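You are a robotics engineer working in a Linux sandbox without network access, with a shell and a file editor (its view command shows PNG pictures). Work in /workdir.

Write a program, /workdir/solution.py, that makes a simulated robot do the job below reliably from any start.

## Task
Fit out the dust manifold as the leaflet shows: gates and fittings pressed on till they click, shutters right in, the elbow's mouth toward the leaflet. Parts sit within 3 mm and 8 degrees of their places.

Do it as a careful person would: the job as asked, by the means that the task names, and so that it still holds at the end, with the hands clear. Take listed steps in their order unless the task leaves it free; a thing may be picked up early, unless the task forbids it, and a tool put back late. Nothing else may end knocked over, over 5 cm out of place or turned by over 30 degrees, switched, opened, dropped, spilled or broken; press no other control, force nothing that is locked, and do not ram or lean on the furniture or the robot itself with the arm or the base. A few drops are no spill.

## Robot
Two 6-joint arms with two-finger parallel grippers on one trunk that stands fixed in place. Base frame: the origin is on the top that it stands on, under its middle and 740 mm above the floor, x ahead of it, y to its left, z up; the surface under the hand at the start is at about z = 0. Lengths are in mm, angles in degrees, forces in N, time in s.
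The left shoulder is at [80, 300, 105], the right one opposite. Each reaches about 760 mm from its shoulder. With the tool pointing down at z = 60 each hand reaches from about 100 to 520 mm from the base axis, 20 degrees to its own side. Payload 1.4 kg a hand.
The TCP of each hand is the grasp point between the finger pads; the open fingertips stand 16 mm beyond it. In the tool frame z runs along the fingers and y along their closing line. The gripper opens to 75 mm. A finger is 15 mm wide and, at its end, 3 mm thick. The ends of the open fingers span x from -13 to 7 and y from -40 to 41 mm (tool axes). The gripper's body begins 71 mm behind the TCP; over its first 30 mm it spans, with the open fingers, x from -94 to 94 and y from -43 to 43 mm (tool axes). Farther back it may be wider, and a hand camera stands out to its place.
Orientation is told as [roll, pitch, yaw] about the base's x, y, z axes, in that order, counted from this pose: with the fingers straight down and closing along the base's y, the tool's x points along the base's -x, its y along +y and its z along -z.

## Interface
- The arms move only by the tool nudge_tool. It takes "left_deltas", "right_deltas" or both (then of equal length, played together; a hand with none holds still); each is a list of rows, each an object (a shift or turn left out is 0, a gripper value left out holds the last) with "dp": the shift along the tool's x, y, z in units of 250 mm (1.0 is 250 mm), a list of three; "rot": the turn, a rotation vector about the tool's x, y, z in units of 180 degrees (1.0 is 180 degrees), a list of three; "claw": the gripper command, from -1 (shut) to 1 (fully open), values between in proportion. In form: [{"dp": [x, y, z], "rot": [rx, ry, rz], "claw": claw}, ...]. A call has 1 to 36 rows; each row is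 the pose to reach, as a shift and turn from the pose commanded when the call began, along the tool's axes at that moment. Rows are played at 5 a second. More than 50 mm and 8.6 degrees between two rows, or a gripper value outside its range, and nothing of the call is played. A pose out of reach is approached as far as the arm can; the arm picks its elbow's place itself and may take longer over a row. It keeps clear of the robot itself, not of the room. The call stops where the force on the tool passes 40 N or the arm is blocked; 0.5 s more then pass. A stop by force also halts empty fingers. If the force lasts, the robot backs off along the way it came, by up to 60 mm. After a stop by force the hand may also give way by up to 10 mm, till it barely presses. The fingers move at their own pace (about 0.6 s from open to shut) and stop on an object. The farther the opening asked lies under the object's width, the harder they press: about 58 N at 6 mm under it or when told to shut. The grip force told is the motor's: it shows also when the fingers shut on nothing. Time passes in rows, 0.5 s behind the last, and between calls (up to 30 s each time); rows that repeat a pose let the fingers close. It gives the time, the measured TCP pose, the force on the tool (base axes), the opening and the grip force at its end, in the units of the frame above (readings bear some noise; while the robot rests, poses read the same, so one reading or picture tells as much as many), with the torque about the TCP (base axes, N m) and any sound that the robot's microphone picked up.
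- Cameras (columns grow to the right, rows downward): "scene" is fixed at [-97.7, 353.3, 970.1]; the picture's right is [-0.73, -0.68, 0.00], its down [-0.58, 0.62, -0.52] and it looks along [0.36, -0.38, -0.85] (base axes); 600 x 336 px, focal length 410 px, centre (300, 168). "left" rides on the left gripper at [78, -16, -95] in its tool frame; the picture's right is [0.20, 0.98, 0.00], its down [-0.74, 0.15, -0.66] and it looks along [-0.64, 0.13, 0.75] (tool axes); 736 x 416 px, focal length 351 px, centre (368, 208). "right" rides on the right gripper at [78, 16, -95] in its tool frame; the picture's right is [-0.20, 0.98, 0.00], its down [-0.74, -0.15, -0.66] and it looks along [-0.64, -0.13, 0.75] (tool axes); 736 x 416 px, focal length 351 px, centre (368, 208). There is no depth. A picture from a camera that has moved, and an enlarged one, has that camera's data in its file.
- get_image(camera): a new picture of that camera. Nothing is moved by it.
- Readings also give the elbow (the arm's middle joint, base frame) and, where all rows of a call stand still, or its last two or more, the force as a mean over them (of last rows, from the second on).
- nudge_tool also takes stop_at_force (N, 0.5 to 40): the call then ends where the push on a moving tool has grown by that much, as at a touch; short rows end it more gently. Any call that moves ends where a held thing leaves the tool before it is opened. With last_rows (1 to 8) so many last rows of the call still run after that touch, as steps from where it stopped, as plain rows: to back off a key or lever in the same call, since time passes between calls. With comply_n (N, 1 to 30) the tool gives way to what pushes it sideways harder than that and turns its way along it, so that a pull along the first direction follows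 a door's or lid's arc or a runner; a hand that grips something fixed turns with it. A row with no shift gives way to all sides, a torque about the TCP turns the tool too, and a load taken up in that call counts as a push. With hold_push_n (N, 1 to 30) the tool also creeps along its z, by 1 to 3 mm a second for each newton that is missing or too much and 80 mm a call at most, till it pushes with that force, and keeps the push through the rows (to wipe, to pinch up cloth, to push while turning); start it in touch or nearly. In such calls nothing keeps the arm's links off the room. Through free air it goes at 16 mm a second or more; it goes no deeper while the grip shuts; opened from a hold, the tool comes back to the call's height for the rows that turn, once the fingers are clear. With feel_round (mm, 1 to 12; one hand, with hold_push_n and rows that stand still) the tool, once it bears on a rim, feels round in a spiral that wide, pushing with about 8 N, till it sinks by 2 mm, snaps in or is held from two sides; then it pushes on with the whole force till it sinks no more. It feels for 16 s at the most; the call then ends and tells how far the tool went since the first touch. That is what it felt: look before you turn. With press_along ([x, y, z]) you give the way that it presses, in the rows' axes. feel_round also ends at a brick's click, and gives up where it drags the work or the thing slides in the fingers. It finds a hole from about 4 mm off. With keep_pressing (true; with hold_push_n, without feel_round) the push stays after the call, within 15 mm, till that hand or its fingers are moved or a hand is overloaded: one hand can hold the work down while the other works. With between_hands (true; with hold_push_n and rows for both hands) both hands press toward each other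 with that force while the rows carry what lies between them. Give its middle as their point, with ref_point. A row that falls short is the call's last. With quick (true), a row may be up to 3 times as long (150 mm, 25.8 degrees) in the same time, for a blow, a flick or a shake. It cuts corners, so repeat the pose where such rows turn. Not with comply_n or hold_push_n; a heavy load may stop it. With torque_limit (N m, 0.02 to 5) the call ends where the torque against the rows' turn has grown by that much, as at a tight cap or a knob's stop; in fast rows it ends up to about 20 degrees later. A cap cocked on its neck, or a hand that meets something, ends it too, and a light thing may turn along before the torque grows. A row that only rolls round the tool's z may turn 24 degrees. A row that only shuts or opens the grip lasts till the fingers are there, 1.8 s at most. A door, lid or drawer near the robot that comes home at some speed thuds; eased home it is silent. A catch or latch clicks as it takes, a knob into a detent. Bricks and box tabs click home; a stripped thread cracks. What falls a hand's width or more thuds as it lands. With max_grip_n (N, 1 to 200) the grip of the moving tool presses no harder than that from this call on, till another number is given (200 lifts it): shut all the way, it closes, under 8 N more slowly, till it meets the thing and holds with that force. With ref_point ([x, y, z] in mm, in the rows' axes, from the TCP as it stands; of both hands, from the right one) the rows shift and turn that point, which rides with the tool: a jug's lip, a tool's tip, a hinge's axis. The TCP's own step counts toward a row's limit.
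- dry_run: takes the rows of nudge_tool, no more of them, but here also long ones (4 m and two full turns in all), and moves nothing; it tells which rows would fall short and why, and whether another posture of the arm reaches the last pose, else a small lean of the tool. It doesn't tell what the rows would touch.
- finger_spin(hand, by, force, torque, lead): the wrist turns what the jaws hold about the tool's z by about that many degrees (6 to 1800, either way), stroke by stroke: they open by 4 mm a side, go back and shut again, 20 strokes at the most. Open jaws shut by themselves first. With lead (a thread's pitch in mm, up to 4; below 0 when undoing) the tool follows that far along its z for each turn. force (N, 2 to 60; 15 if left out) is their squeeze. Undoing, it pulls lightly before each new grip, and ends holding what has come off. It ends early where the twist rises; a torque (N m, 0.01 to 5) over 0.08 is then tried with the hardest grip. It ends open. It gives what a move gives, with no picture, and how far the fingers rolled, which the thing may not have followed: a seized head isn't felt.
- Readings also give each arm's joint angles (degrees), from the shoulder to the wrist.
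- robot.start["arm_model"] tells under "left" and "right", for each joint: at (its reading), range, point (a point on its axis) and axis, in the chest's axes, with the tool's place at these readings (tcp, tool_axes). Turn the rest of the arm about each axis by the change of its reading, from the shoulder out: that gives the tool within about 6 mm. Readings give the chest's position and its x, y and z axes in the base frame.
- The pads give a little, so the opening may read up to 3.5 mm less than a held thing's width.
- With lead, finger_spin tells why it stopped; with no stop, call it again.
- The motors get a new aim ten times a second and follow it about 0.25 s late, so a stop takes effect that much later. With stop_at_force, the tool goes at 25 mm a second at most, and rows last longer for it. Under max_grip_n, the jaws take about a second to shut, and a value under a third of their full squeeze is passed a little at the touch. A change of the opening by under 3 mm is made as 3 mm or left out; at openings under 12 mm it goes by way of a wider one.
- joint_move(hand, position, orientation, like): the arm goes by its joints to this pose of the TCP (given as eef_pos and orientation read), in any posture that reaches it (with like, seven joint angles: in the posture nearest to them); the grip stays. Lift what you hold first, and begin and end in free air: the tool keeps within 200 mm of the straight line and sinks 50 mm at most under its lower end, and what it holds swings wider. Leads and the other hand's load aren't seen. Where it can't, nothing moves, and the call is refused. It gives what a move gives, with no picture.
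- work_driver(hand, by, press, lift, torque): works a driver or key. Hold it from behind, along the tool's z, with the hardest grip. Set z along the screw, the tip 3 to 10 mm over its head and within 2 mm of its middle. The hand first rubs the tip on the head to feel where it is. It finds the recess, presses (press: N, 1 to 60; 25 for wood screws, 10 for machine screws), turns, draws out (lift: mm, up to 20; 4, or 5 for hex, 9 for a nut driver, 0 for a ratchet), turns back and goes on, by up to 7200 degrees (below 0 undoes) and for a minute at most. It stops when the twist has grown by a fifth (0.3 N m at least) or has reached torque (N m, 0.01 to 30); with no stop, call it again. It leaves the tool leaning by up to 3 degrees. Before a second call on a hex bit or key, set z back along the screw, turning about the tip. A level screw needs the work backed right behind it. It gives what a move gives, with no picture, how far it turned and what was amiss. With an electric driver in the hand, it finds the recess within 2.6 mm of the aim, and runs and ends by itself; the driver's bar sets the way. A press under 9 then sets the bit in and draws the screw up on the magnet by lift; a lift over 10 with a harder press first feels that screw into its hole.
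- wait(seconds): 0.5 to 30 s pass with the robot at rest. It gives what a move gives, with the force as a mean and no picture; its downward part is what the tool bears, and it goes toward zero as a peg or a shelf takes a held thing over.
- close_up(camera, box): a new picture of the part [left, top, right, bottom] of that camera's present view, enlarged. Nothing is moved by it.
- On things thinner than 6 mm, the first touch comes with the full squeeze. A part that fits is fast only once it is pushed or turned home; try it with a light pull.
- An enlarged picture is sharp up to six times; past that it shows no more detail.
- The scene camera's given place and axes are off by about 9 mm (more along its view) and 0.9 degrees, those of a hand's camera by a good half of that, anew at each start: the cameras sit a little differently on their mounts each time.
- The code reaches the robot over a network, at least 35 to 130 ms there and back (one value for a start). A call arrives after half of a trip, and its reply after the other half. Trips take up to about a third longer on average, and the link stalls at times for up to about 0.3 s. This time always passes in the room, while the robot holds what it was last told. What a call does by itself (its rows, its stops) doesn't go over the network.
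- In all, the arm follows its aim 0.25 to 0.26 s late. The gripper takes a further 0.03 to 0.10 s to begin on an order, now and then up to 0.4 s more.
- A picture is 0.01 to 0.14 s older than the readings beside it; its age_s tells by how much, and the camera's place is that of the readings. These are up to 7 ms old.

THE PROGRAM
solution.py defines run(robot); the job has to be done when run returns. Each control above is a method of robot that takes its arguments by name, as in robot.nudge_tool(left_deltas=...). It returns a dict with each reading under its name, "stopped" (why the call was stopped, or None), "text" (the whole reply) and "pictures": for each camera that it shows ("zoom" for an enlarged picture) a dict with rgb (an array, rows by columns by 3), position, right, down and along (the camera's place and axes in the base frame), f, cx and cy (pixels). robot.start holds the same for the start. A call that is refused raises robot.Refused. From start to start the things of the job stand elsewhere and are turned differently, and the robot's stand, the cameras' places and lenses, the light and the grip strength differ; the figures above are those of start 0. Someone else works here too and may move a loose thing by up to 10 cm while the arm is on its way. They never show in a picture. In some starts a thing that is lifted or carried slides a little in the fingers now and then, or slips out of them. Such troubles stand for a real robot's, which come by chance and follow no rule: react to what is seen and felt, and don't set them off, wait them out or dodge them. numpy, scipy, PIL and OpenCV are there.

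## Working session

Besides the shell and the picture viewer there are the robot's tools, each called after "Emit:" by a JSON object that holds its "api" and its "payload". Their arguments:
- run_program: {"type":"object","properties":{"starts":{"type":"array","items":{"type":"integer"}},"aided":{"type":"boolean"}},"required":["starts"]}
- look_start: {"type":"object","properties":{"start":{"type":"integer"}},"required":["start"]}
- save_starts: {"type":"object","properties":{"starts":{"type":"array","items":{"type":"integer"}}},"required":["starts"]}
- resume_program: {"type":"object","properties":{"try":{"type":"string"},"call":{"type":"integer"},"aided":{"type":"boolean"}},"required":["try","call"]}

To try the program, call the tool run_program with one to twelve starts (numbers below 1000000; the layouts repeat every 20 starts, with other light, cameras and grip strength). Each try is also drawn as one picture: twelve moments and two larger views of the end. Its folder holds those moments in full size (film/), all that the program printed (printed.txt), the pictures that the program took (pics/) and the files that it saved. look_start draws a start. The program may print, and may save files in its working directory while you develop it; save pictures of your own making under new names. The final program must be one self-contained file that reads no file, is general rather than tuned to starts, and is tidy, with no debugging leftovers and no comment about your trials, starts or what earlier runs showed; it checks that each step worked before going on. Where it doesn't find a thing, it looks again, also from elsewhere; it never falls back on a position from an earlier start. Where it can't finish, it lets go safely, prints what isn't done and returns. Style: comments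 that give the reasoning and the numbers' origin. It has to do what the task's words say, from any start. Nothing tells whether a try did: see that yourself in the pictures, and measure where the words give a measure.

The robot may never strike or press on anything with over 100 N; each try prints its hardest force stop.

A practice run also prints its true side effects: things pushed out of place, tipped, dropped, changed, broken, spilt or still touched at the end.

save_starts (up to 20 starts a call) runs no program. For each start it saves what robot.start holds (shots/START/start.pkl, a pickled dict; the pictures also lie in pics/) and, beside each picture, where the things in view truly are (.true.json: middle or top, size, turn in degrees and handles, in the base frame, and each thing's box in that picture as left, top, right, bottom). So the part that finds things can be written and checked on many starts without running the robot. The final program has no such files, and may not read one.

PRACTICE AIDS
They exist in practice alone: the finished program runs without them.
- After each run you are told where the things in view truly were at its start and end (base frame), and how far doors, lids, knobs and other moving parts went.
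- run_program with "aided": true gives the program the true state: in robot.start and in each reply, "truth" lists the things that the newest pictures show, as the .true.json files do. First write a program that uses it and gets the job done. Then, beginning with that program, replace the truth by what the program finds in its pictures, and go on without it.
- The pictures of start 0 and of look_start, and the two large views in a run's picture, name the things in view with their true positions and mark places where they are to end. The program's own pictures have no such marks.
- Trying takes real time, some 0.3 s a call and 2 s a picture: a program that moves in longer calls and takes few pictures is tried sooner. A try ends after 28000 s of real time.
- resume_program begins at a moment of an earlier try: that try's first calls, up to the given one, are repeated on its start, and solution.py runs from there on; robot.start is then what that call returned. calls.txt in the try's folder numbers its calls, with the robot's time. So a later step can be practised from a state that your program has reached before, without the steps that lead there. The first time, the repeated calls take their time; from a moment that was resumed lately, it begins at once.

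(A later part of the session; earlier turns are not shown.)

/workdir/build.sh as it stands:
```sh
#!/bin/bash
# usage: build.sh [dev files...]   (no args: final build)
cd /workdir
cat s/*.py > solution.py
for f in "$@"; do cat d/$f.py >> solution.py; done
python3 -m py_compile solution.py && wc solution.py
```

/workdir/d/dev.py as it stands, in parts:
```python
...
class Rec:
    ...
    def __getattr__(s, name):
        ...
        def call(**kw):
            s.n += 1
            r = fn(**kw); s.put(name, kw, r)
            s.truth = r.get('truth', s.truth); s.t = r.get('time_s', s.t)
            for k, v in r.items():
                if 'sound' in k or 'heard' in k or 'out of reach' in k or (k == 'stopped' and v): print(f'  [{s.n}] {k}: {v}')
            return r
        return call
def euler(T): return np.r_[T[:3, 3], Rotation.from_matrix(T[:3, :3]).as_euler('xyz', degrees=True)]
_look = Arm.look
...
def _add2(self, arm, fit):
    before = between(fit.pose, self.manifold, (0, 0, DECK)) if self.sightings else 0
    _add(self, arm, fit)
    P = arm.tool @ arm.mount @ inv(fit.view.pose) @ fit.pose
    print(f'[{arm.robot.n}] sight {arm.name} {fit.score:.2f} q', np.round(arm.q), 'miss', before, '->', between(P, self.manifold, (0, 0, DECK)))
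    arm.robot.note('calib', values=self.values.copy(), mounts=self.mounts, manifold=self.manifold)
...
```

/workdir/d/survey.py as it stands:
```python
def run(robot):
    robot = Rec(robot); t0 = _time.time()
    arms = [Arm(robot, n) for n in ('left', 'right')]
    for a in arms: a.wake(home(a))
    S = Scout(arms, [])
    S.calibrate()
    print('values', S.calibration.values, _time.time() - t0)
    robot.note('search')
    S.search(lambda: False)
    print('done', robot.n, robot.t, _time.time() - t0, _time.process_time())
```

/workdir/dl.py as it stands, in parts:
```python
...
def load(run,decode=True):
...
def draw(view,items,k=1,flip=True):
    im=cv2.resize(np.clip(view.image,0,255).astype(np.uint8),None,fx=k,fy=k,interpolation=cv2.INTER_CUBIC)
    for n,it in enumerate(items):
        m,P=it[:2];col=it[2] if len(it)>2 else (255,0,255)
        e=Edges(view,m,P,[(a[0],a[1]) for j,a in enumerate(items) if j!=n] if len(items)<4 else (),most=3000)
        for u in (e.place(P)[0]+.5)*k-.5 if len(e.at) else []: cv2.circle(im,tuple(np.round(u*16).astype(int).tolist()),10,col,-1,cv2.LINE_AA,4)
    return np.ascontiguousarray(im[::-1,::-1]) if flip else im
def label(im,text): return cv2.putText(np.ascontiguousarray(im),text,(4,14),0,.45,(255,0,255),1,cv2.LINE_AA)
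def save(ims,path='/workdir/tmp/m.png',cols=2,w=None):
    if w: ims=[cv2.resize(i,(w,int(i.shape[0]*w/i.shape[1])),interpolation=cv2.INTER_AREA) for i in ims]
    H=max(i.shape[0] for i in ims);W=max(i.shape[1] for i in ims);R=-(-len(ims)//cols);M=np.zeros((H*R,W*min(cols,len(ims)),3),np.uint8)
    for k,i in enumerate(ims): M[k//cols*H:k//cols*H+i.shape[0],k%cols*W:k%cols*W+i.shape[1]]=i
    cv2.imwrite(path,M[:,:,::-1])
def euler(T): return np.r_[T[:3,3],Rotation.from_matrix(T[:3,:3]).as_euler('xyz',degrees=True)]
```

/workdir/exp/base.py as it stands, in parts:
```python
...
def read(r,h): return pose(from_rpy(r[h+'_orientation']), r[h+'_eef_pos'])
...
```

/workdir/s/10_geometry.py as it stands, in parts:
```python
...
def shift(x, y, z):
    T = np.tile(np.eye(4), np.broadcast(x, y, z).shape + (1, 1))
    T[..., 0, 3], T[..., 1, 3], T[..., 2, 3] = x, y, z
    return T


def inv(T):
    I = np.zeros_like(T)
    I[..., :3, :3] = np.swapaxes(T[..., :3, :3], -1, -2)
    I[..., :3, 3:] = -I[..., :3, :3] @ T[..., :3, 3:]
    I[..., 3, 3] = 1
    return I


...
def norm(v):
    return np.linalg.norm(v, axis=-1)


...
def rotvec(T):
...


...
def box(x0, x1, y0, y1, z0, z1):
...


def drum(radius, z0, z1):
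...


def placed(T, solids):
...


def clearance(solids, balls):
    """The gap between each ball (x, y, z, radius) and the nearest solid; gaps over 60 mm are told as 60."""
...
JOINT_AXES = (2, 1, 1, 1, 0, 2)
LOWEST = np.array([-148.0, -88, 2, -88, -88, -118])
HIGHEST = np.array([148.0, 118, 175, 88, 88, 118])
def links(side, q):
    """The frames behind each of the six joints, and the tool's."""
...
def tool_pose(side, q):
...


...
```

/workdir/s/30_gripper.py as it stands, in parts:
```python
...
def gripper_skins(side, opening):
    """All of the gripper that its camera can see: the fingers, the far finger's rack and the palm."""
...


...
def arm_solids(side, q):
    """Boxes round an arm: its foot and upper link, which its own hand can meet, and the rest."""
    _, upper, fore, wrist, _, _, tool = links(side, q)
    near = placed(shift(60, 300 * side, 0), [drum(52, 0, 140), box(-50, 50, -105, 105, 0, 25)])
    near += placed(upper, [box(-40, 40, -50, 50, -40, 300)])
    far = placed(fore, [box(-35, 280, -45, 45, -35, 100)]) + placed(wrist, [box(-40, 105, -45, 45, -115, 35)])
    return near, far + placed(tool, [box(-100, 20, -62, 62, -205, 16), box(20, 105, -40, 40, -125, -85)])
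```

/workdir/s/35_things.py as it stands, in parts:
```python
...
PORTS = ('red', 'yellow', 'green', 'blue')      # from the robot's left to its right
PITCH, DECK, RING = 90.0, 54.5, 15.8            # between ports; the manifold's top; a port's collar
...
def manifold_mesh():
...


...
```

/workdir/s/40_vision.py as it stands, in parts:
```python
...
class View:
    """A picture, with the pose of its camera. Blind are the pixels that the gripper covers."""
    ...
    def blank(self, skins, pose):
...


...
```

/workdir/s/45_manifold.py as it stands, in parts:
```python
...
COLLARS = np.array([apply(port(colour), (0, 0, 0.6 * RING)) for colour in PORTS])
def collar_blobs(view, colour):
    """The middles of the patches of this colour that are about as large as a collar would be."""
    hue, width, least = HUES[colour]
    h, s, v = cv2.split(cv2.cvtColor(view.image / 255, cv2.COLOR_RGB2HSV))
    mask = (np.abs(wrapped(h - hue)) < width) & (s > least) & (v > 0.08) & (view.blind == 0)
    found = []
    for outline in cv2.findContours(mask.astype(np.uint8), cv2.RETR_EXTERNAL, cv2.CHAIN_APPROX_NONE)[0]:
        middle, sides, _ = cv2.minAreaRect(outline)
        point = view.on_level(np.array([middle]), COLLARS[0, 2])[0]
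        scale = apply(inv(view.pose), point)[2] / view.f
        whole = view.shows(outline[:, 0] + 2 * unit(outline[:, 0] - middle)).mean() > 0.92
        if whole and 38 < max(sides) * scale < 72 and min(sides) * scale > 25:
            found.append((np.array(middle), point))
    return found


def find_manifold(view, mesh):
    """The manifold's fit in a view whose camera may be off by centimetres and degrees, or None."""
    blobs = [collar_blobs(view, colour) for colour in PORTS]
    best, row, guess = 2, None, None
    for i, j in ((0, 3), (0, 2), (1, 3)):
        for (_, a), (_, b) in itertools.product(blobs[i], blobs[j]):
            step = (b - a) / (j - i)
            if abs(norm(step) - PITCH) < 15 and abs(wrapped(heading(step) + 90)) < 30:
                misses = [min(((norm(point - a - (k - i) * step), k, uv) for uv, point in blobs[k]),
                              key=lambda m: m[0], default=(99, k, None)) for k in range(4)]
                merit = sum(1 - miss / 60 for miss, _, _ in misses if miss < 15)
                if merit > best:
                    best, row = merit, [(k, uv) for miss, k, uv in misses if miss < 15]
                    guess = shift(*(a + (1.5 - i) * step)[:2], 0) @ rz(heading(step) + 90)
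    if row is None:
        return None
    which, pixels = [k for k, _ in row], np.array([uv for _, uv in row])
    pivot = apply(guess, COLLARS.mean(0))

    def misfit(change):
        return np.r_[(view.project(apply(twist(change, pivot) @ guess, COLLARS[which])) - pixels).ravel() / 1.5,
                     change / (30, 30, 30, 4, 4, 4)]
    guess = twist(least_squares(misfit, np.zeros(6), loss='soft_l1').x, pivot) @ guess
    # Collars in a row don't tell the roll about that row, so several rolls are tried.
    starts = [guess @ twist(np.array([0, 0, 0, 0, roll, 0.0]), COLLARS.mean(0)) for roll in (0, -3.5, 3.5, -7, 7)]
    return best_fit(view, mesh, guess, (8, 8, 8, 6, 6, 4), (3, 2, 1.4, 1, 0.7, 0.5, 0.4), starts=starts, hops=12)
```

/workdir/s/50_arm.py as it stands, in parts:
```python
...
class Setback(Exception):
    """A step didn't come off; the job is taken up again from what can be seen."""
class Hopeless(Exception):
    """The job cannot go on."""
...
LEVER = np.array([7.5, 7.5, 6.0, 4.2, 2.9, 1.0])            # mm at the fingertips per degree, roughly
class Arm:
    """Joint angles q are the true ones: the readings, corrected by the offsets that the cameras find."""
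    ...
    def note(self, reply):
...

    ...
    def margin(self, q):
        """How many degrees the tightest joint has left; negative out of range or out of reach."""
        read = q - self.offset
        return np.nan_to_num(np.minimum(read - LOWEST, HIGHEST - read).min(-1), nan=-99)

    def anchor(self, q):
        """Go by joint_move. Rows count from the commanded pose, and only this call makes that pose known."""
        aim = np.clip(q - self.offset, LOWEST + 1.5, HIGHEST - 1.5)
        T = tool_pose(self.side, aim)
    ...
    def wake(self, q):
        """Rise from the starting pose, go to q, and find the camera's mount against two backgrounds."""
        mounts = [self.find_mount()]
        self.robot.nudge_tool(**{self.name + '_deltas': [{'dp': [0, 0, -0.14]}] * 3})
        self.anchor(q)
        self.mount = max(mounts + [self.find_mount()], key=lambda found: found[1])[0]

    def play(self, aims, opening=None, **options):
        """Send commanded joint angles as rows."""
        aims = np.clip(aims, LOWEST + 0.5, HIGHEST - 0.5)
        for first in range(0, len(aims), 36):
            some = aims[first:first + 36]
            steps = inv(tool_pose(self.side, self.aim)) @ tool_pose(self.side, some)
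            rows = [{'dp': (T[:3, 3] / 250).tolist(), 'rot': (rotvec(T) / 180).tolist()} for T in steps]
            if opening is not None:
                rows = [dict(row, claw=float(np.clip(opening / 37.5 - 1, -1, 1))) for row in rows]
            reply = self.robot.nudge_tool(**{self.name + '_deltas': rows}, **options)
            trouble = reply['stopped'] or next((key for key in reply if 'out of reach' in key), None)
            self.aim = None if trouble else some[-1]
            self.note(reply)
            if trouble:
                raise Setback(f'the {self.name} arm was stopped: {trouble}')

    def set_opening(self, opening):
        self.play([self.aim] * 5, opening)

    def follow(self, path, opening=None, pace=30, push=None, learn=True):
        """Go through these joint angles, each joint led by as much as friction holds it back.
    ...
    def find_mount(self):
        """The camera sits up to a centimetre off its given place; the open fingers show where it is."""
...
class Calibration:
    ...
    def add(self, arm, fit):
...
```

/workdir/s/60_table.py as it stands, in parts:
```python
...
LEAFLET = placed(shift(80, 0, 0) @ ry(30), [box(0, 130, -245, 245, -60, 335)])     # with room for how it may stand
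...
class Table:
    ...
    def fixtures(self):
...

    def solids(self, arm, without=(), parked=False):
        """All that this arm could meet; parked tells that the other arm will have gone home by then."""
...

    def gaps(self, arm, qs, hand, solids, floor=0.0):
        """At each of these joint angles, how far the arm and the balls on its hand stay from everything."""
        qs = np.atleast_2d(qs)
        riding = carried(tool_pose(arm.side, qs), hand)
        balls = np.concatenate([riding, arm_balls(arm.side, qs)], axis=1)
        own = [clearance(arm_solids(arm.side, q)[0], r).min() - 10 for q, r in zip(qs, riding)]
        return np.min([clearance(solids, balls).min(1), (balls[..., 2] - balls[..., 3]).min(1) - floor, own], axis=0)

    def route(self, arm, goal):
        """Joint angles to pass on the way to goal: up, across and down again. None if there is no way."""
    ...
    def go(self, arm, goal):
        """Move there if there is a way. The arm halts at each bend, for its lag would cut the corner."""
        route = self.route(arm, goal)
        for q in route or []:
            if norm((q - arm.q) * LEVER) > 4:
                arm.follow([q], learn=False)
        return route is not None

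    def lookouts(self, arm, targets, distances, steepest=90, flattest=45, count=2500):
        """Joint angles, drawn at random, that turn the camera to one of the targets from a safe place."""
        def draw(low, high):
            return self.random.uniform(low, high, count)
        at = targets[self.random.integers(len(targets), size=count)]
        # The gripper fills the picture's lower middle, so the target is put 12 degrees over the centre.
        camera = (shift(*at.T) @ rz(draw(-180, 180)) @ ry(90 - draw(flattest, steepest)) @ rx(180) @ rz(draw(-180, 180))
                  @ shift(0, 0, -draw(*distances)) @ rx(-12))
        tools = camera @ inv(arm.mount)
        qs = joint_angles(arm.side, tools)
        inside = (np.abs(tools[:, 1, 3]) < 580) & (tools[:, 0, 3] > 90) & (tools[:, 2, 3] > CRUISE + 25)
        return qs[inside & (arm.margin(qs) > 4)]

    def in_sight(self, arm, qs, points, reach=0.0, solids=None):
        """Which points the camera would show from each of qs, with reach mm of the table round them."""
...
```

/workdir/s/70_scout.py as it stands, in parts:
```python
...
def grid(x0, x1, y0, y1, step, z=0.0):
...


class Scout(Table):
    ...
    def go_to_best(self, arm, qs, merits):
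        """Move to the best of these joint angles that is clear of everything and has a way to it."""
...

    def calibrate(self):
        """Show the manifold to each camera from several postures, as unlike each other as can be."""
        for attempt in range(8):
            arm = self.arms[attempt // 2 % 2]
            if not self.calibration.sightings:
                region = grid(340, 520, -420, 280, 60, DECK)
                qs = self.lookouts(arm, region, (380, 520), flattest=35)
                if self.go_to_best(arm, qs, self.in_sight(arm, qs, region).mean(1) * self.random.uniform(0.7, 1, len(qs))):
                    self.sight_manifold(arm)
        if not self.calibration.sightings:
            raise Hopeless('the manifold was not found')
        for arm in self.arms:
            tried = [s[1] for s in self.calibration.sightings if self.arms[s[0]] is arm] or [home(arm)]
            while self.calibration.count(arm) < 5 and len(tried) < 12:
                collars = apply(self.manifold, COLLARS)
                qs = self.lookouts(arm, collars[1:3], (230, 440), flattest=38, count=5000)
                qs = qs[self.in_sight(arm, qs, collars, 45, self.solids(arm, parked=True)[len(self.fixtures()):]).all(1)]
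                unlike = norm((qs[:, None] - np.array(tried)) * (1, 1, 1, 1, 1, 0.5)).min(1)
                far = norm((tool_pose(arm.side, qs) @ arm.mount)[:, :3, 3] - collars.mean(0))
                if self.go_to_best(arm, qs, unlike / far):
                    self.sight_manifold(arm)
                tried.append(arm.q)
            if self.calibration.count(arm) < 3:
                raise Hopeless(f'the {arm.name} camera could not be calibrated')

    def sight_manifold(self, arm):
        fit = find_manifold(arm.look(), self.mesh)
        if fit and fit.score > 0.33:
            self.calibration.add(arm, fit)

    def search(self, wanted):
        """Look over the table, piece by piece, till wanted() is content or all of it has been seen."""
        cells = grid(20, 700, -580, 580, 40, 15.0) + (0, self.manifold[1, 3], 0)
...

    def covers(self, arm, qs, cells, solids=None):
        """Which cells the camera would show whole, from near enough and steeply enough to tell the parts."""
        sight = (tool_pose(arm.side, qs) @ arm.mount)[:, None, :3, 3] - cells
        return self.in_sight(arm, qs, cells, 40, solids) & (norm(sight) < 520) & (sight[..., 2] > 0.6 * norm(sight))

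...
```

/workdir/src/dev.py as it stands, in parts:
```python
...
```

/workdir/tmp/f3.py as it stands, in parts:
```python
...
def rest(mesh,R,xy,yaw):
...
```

```bash
cd /workdir && python3 - <<'E'
p='/workdir/s/30_gripper.py';t=open(p).read()
t=t.replace("""    near = placed(shift(60, 300 * side, 0), [drum(52, 0, 140), box(-50, 50, -105, 105, 0, 25)])
    near += placed(upper, [box(-40, 40, -50, 50, -40, 300)])""","""    near = placed(shift(60, 300 * side, 0), [drum(50, 0, 140), box(-35, 40, -110, 110, 0, 66)])
    near += placed(upper, [drum(48, -45, 300)])""")
t=t.replace('''    """Boxes round an arm: its foot and upper link, which its own hand can meet, and the rest."""''','''    """Solids round an arm: its foot and upper link, as wide as dry_run keeps the hand off them, and the rest."""''')
open(p,'w').write(t)
p='/workdir/s/60_table.py';t=open(p).read()
t=t.replace(".min() - 10 for q",".min() for q")
t=t.replace("""        route = self.route(arm, goal)
        for q in route or []:
            if norm((q - arm.q) * LEVER) > 4:
                arm.follow([q], learn=False)
        return route is not None
""","""        route = self.route(arm, goal)
        for q in route or []:
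            if norm((q - arm.q) * LEVER) > 4:
                arm.follow([q], learn=False)
        return route is not None
""")
t=t.replace("""        return qs[inside & (arm.margin(qs) > 4)]""","""        return qs[inside & (arm.margin(qs) > 4) & (np.abs(qs[:, 4]) < 60)]""")
open(p,'w').write(t)
p='/workdir/s/10_geometry.py';t=open(p).read()
t=t.replace("LOWEST = np.array([-148.0, -88, 2, -88, -88, -118])","LOWEST = np.array([-148.0, -88, 36, -88, -88, -118])     # the elbow is kept well short of straight")
open(p,'w').write(t)
p='/workdir/s/50_arm.py';t=open(p).read()
old=t[t.index("        for first in range(0, len(aims), 36):"):t.index("    def set_opening")]
new='''        while len(aims):
            steps = inv(tool_pose(self.side, self.aim)) @ tool_pose(self.side, aims[:36])
            # Near half a turn a rotation vector flips over, so each call stays well short of that.
            count = max(1, np.argmax(np.r_[norm(rotvec(steps)), 999] > 120))
            rows = [{'dp': (T[:3, 3] / 250).tolist(), 'rot': (rotvec(T) / 180).tolist()} for T in steps[:count]]
            if opening is not None:
                rows = [dict(row, claw=float(np.clip(opening / 37.5 - 1, -1, 1))) for row in rows]
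            reply = self.robot.nudge_tool(**{self.name + '_deltas': rows}, **options)
            trouble = reply['stopped'] or next((key for key in reply if 'out of reach' in key), None)
            self.aim, aims = None if trouble else aims[count - 1], aims[count:]
            self.note(reply)
            if trouble and 'now the measured one' in trouble:
                self.aim = self.bare
            if trouble and (self.aim is None or len(aims) or 'blocked' not in trouble):
                raise Setback(f'the {self.name} arm was stopped: {trouble}')

'''
t=t.replace(old,new)
open(p,'w').write(t)
E
cat >> d/dev.py <<'E'
_play = Arm.play
def _play2(self, aims, opening=None, **o):
    q0 = self.bare
    try: _play(self, aims, opening, **o)
    finally:
        self.robot.note('play', arm=self.name, aim=np.array(aims[-1]), lag=self.lag, bare=self.bare, q0=q0, rows=len(aims), force=self.force)
        if np.abs(self.lag).max() > 3 and self.part is None: print(f'  [{self.robot.n}] big lag', self.lag, 'at', self.aim)
Arm.play = _play2
E
./build.sh dev survey
```

```text
 1180  7839 59204 solution.py
```

Emit:
{"api": "run_program", "payload": {"starts": [16,5], "aided": true}}

```text
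start 16: the program crashed; ended at 88 s after 43 calls; force stops 0; side effects: none; picture: runs/011_start16/film.png
truly, at the start (base frame, mm): gate shutter middle [254.0, -187.0, 10.0], turned -96.0 degrees; gate shutter middle [250.0, -340.0, 10.0], turned -80.0 degrees; gate shutter middle [146.0, 18.0, 10.0], turned 95.0 degrees; gate shutter middle [267.0, -640.0, 10.0], turned 154.0 degrees; red blast gate middle [378.0, -280.0, 25.0], turned 168.0 degrees; black elbow middle [511.0, 126.0, 23.0], turned -64.0 degrees; yellow blast gate middle [388.0, -116.0, 25.0], turned 101.0 degrees; grey reducer middle [635.0, -623.0, 21.0], turned -70.0 degrees; green blast gate middle [270.0, -490.0, 25.0], turned -69.0 degrees; ribbed hose cuff middle [132.0, 141.0, 27.0], turned 61.0 degrees; blue blast gate middle [227.0, -106.0, 25.0], turned -69.0 degrees; blanking cap middle [55.0, -459.0, 12.0], turned 32.0 degrees; model slat middle [346.0, 409.0, 5.0], turned 0.0 degrees; model slat middle [354.0, 456.0, 5.0], turned 0.0 degrees; model slat middle [342.0, 503.0, 5.0], turned 0.0 degrees; leaflet middle [656.0, -259.0, 133.0], turned -87.0 degrees
truly, at the end (base frame, mm): gate shutter middle [254.0, -187.0, 10.0], turned -96.0 degrees; gate shutter middle [250.0, -340.0, 10.0], turned -80.0 degrees; gate shutter middle [146.0, 18.0, 10.0], turned 95.0 degrees; gate shutter middle [267.0, -640.0, 10.0], turned 154.0 degrees; red blast gate middle [378.0, -280.0, 25.0], turned 168.0 degrees; black elbow middle [511.0, 126.0, 23.0], turned -64.0 degrees; yellow blast gate middle [388.0, -116.0, 25.0], turned 101.0 degrees; grey reducer middle [635.0, -623.0, 21.0], turned -70.0 degrees; green blast gate middle [270.0, -490.0, 25.0], turned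 -69.0 degrees; ribbed hose cuff middle [132.0, 141.0, 27.0], turned 61.0 degrees; blue blast gate middle [227.0, -106.0, 25.0], turned -69.0 degrees; blanking cap middle [55.0, -459.0, 12.0], turned 32.0 degrees; model slat middle [346.0, 409.0, 5.0], turned 0.0 degrees; model slat middle [354.0, 456.0, 5.0], turned 0.0 degrees; model slat middle [342.0, 503.0, 5.0], turned 0.0 degrees; forked post middle [180.0, 461.0, 10.0], turned 0.0 degrees
  [6] right hand out of reach, approached as far as the arm can: row 1 (row 1: joint 4 at its end (1 is at the shoulder); short by 14.0 mm and 0.0 degrees)
  [31] big lag [-180.54  -39.66   -5.07  -97.21    5.    180.32] at [-62.18 -56.91  82.09  84.26   3.13  54.58]
Traceback (most recent call last):
  File "solution.py", line 1176, in run
    S.calibrate()
    ~~~~~~~~~~~^^
  File "solution.py", line 1073, in calibrate
    raise Hopeless('the manifold was not found')
<run_path>.Hopeless: the manifold was not found

start 5: the program ran to its end; ended at 250 s after 107 calls; force stops 0; side effects: none; picture: runs/011_start5/film.png
truly, at the start (base frame, mm): gate shutter middle [178.0, 68.0, 10.0], turned -89.0 degrees; gate shutter middle [168.0, -83.0, 10.0], turned -79.0 degrees; gate shutter middle [257.0, 385.0, 10.0], turned -95.0 degrees; gate shutter middle [6.0, -153.0, 10.0], turned -143.0 degrees; red blast gate middle [281.0, -65.0, 25.0], turned 127.0 degrees; black elbow middle [567.0, 355.0, 23.0], turned 100.0 degrees; yellow blast gate middle [275.0, 95.0, 25.0], turned 72.0 degrees; grey reducer middle [498.0, -214.0, 21.0], turned 36.0 degrees; green blast gate middle [228.0, -167.0, 25.0], turned 177.0 degrees; ribbed hose cuff middle [129.0, 140.0, 27.0], turned 171.0 degrees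; blue blast gate middle [274.0, 242.0, 25.0], turned -170.0 degrees; blanking cap middle [277.0, -423.0, 12.0], turned 111.0 degrees; pointed infill middle [400.0, -496.0, 10.0], turned 0.0 degrees; pointed infill middle [280.0, -496.0, 10.0], turned 0.0 degrees; leaflet middle [552.0, 55.0, 133.0], turned -90.0 degrees; under bar middle [338.0, -546.0, 10.0], turned 0.0 degrees
truly, at the end (base frame, mm): gate shutter middle [178.0, 68.0, 10.0], turned -89.0 degrees; gate shutter middle [168.0, -83.0, 10.0], turned -79.0 degrees; gate shutter middle [257.0, 385.0, 10.0], turned -95.0 degrees; gate shutter middle [6.0, -153.0, 10.0], turned -143.0 degrees; red blast gate middle [281.0, -65.0, 25.0], turned 127.0 degrees; black elbow middle [567.0, 355.0, 23.0], turned 100.0 degrees; yellow blast gate middle [275.0, 95.0, 25.0], turned 72.0 degrees; grey reducer middle [498.0, -214.0, 21.0], turned 36.0 degrees; ribbed hose cuff middle [129.0, 140.0, 27.0], turned 171.0 degrees; blue blast gate middle [274.0, 242.0, 25.0], turned -170.0 degrees; blanking cap middle [277.0, -423.0, 12.0], turned 111.0 degrees; halved infill middle [165.0, -580.0, 10.0], turned -90.0 degrees; pointed infill middle [280.0, -496.0, 10.0], turned 0.0 degrees; under bar middle [338.0, -546.0, 10.0], turned 0.0 degrees; under bar middle [338.0, -590.0, 10.0], turned 0.0 degrees; frame stile middle [328.0, -642.0, 10.0], turned 0.0 degrees
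  [6] right hand out of reach, approached as far as the arm can: row 1 (row 1: joint 4 at its end (1 is at the shoulder); short by 13.0 mm and 0.0 degrees)
[11] sight left 0.47 q [  2. -19.  97.  75. -51.  88.] miss 0 -> [ 0.06 -0.06 -0.2  -0.07 -0.07 -0.02]
[16] sight left 0.44 q [ -79.   18.  106.   45.   58. -112.] miss [ 7.23  5.62 -2.29  3.43  0.1   0.09] -> [-0.22 -0.04 -0.22  0.06 -0.37 -0.07]
[20] sight left 0.42 q [-62.   6.  78.  83.  19.  61.] miss [ 1.12 -0.56  2.49  0.09 -0.44  0.12] -> [ 0.39 -0.41  1.05  0.11 -0.21  0.11]
[23] sight left 0.45 q [-37.  17.  71.  81.  -6.  28.] miss [ 0.8  -0.56  1.82  0.09 -0.17  0.15] -> [ 0.54 -0.34  1.16  0.08 -0.08  0.09]
[27] sight left 0.48 q [ -78.  -40.  129.   57.   46. -111.] miss [-1.19 -0.02 -1.8   0.23 -0.61 -0.14] -> [-0.58  0.17 -1.08  0.15 -0.61 -0.1 ]
[32] sight right 0.46 q [  31.  -52.  152.   15.   29. -104.] miss [-13.84   5.92  27.75   3.76  -1.82  -0.43] -> [ 0.08  0.01 -0.02  0.06 -0.07  0.07]
[36] sight right 0.44 q [ 49. -37. 127.  45. -16. 101.] miss [ 0.15  5.05 -1.06  0.14 -0.5   0.01] -> [-0.06  0.45  0.07  0.02 -0.27  0.05]
[39] sight right 0.44 q [  22.   -7.  105.   49.   40. -105.] miss [-2.83 -1.31 -4.16 -0.93  0.82  0.28] -> [-0.51 -0.77 -1.43 -0.11  0.52  0.13]
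[41] sight right 0.43 q [ 52.   5.  79.  78. -10. -53.] miss [-0.08  1.24  0.37 -0.1  -0.13  0.19] -> [-0.11  0.69  0.06 -0.05  0.03  0.09]
[43] sight right 0.46 q [33.  1. 81. 77. 21.  1.] miss [ 0.7   0.66  0.09 -0.16  0.27  0.33] -> [ 0.82  0.83  0.35 -0.02  0.27  0.23]
values [  2.97   0.42   0.15   0.42  -1.62  -3.24  -0.26   0.16   0.17   0.84   0.11  -0.47  -3.73   1.79  -1.55   0.27  -0.02  -0.02 380.51  12.09   1.8 ] 56.95587110519409
done 107 249.9 121.85318779945374 19.934416585
```

```bash
cd /workdir && cat >> dl.py <<'E'
def views(run):
    """the logged looks: View with .n,.arm,.info,.truth; .final = pose by the last calibration"""
    L=load(run);out=[];cal=([e[2] for e in L if e[1]=='note:calib'] or [None])[-1];phase='cal'
    for n,name,kw,r in L:
        if 'pictures' in r and name in('get_image','close_up'): pic=r['pictures'].get('zoom') or r['pictures'][kw['camera']];truth=r.get('truth')
        if name=='note:search': phase='search'
        if name=='note:look':
            v=View(pic,kw['camera']);side=1 if kw['arm']=='left' else -1;v.blank(gripper_skins(side,kw['opening']),kw['tool'])
            v.n,v.arm,v.info,v.truth,v.side,v.phase,v.rgb=n,kw['arm'],kw,truth,side,phase,pic['rgb'];v.manifold=cal and cal['manifold'];out.append(v)
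    return out
E
cat > tmp/t5.py <<'E'
exec(open('/workdir/dl.py').read())
V=views('011_start16');mesh=manifold_mesh();ims=[]
for v in V:
    f=find_manifold(v,mesh);b=[len(collar_blobs(v,c)) for c in PORTS]
    ims.append(label(draw(v,[(mesh,f.pose)] if f else []),f'{v.n} {b} {f and f.score}'))
save(ims,cols=3,w=520)
E
python3 tmp/t5.py
```

```text
(no output)
```

View /workdir/tmp/m.png

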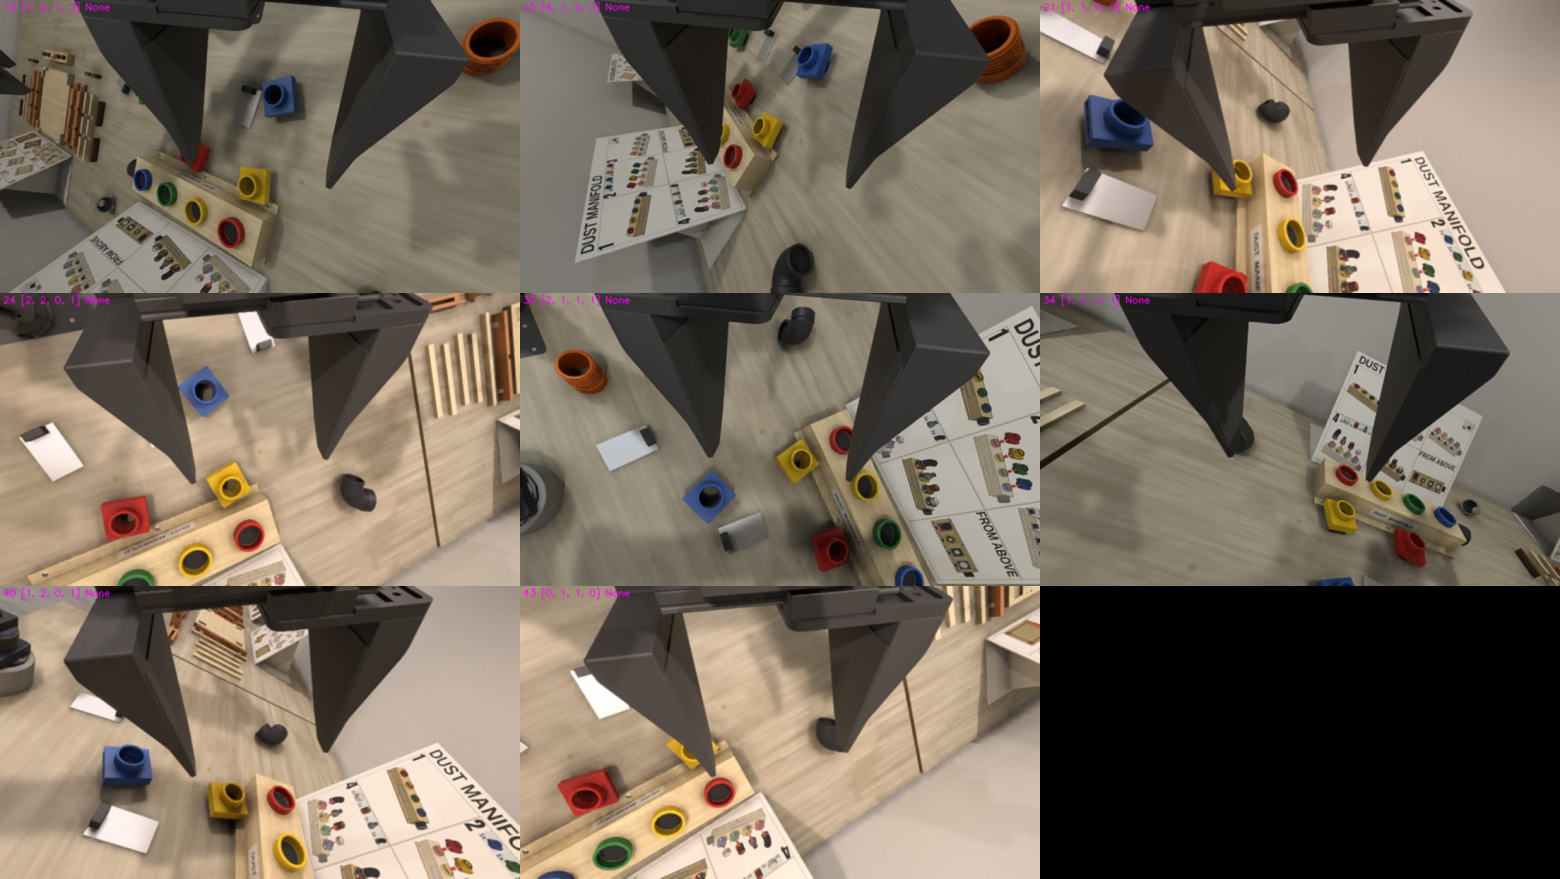

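```bash
cd /workdir && python3 - <<'E'
p='/workdir/s/45_manifold.py';t=open(p).read()
t=t.replace("38 < max(sides) * scale < 72 and min(sides) * scale > 25","34 < max(sides) * scale < 75 and min(sides) * scale > 22")
t=t.replace("abs(norm(step) - PITCH) < 15","abs(norm(step) - PITCH) < 27").replace("if miss < 15","if miss < 18")
open(p,'w').write(t)
p='/workdir/s/70_scout.py';t=open(p).read()
old=t[t.index("        for attempt in range(8):"):t.index("        for arm in self.arms:\n            tried")]
new='''        places = grid(380, 470, -300, 150, 45)          # where it may stand: ahead, within both arms' reach
        rows = (places[:, None] + COLLARS).reshape(-1, 3)
        untried = np.ones(len(places))
        for arm in self.arms * 6:
            qs = self.lookouts(arm, places, (360, 520), flattest=40)
            whole = self.covers(arm, qs, rows, farthest=580).reshape(len(qs), -1, 4).all(2)
            if self.go_to_best(arm, qs, whole @ untried) and self.sight_manifold(arm):
                break
            untried[self.covers(arm, arm.q[None], rows, farthest=580).reshape(-1, 4).all(1)] *= 0.1
        else:
            raise Hopeless('the manifold was not found')
'''
t=t.replace(old,new)
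t=t.replace("""            self.calibration.add(arm, fit)
""","""            self.calibration.add(arm, fit)
            return True
        return False
""")
t=t.replace("def covers(self, arm, qs, cells, solids=None):","def covers(self, arm, qs, cells, solids=None, farthest=520):").replace("(norm(sight) < 520)","(norm(sight) < farthest)")
t=t.replace("""                qs = self.lookouts(arm, collars[1:3], (230, 440), flattest=38, count=5000)
                qs = qs[self.in_sight(arm, qs, collars, 45, self.solids(arm, parked=True)[len(self.fixtures()):]).all(1)]
""","""                qs = self.lookouts(arm, collars[1:3], (230, 440), flattest=38, count=5000)
                qs = qs[self.in_sight(arm, qs, collars, 45, placed(self.manifold, LEAFLET)).all(1)]
""")
open(p,'w').write(t)
p='/workdir/s/50_arm.py';t=open(p).read()
t=t.replace("""        read = q - self.offset
        return np.nan_to_num(np.minimum(read - LOWEST, HIGHEST - read).min(-1), nan=-99)
""","""        read = q - self.offset
        lift, bend, pitch = np.moveaxis(np.radians(np.cumsum(read[..., 1:4], axis=-1)), -1, 0)
        # The wrist has to stay ahead of the shoulder's upright axis; 8 mm count as a degree.
        ahead = (20 + 264 * np.sin(lift) + 245 * np.sin(bend) - 60 * np.cos(bend) + 74 * np.sin(pitch) - 40) / 8
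        return np.nan_to_num(np.minimum(np.minimum(read - LOWEST, HIGHEST - read).min(-1), ahead), nan=-99)
""")
t=t.replace("""        self.mount = max(mounts + [self.find_mount()], key=lambda found: found[1])[0]
""","""        self.mount = max(mounts + [self.find_mount()], key=lambda found: found[1])[0]
        self.set_opening(SHUT)
""")
t=t.replace("LEVER = ","SHUT = 2.0                                                  # empty fingers hide least of the picture like this\nLEVER = ")
open(p,'w').write(t)
E
python3 tmp/t5.py; python3 - <<'E'
exec(open('/workdir/dl.py').read())
q=np.array([0,-20,100,50,10,20.]);print(links(1,q)[4][:3,3]);l,b,p=np.radians(np.cumsum(q[1:4]));print(60+20 + 264 * np.sin(l) + 245 * np.sin(b) - 60 * np.cos(b) + 74 * np.sin(p))
V=views('011_start16');mesh=manifold_mesh()
for v in V:
    f=find_manifold(v,mesh);print(v.n,[len(collar_blobs(v,c)) for c in PORTS],f and (f.score,euler(f.pose)))
E
./build.sh dev survey
```

```text
[277.25 300.   407.14]
277.252979780803
12 [1, 2, 1, 2] (np.float64(0.5005358619230428), array([ 461.13, -276.53,   35.82,   -3.16,   -1.16,   -0.98]))
15 [4, 1, 0, 2] None
21 [1, 1, 0, 0] None
24 [2, 2, 0, 1] None
30 [2, 2, 1, 1] None
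34 [1, 1, 1, 1] (np.float64(0.45485024240952304), array([ 466.35, -286.26,   46.06,   -3.25,   -2.28,   -1.56]))
40 [1, 2, 0, 1] None
43 [0, 1, 1, 0] None
 1189  7931 59862 solution.py
```

```bash
cd /workdir && python3 - <<'E'
p='/workdir/s/60_table.py';t=open(p).read()
t=t.replace("""        return np.min([clearance(solids, balls).min(1), (balls[..., 2] - balls[..., 3]).min(1) - floor, own], axis=0)
""","""        balls[..., 3] += max(0, 24 - 8 * self.calibration.count(arm))       # uncalibrated, it may be centimetres off
        return np.min([clearance(solids, balls).min(1), (balls[..., 2] - balls[..., 3]).min(1) - floor, own], axis=0)
""")
open(p,'w').write(t)
p='/workdir/d/dev.py';t=open(p).read()
t=t.replace("def euler(T)","_dbg = open('debug.txt', 'w')\ndef dbg(*a): print(*a, file=_dbg, flush=True)\ndef euler(T)")
t=t.replace("    print(f'[{arm.robot.n}] sight","    dbg(f'[{arm.robot.n}] sight")
t=t.replace("or 'out of reach' in k or","or ('out of reach' in k and s.n > 8) or")
open(p,'w').write(t)
p='/workdir/d/survey.py';t=open(p).read()
t=t.replace("print('values'","dbg('values'")
open(p,'w').write(t)
E
./build.sh dev survey
```

```text
 1192  7960 60066 solution.py
```

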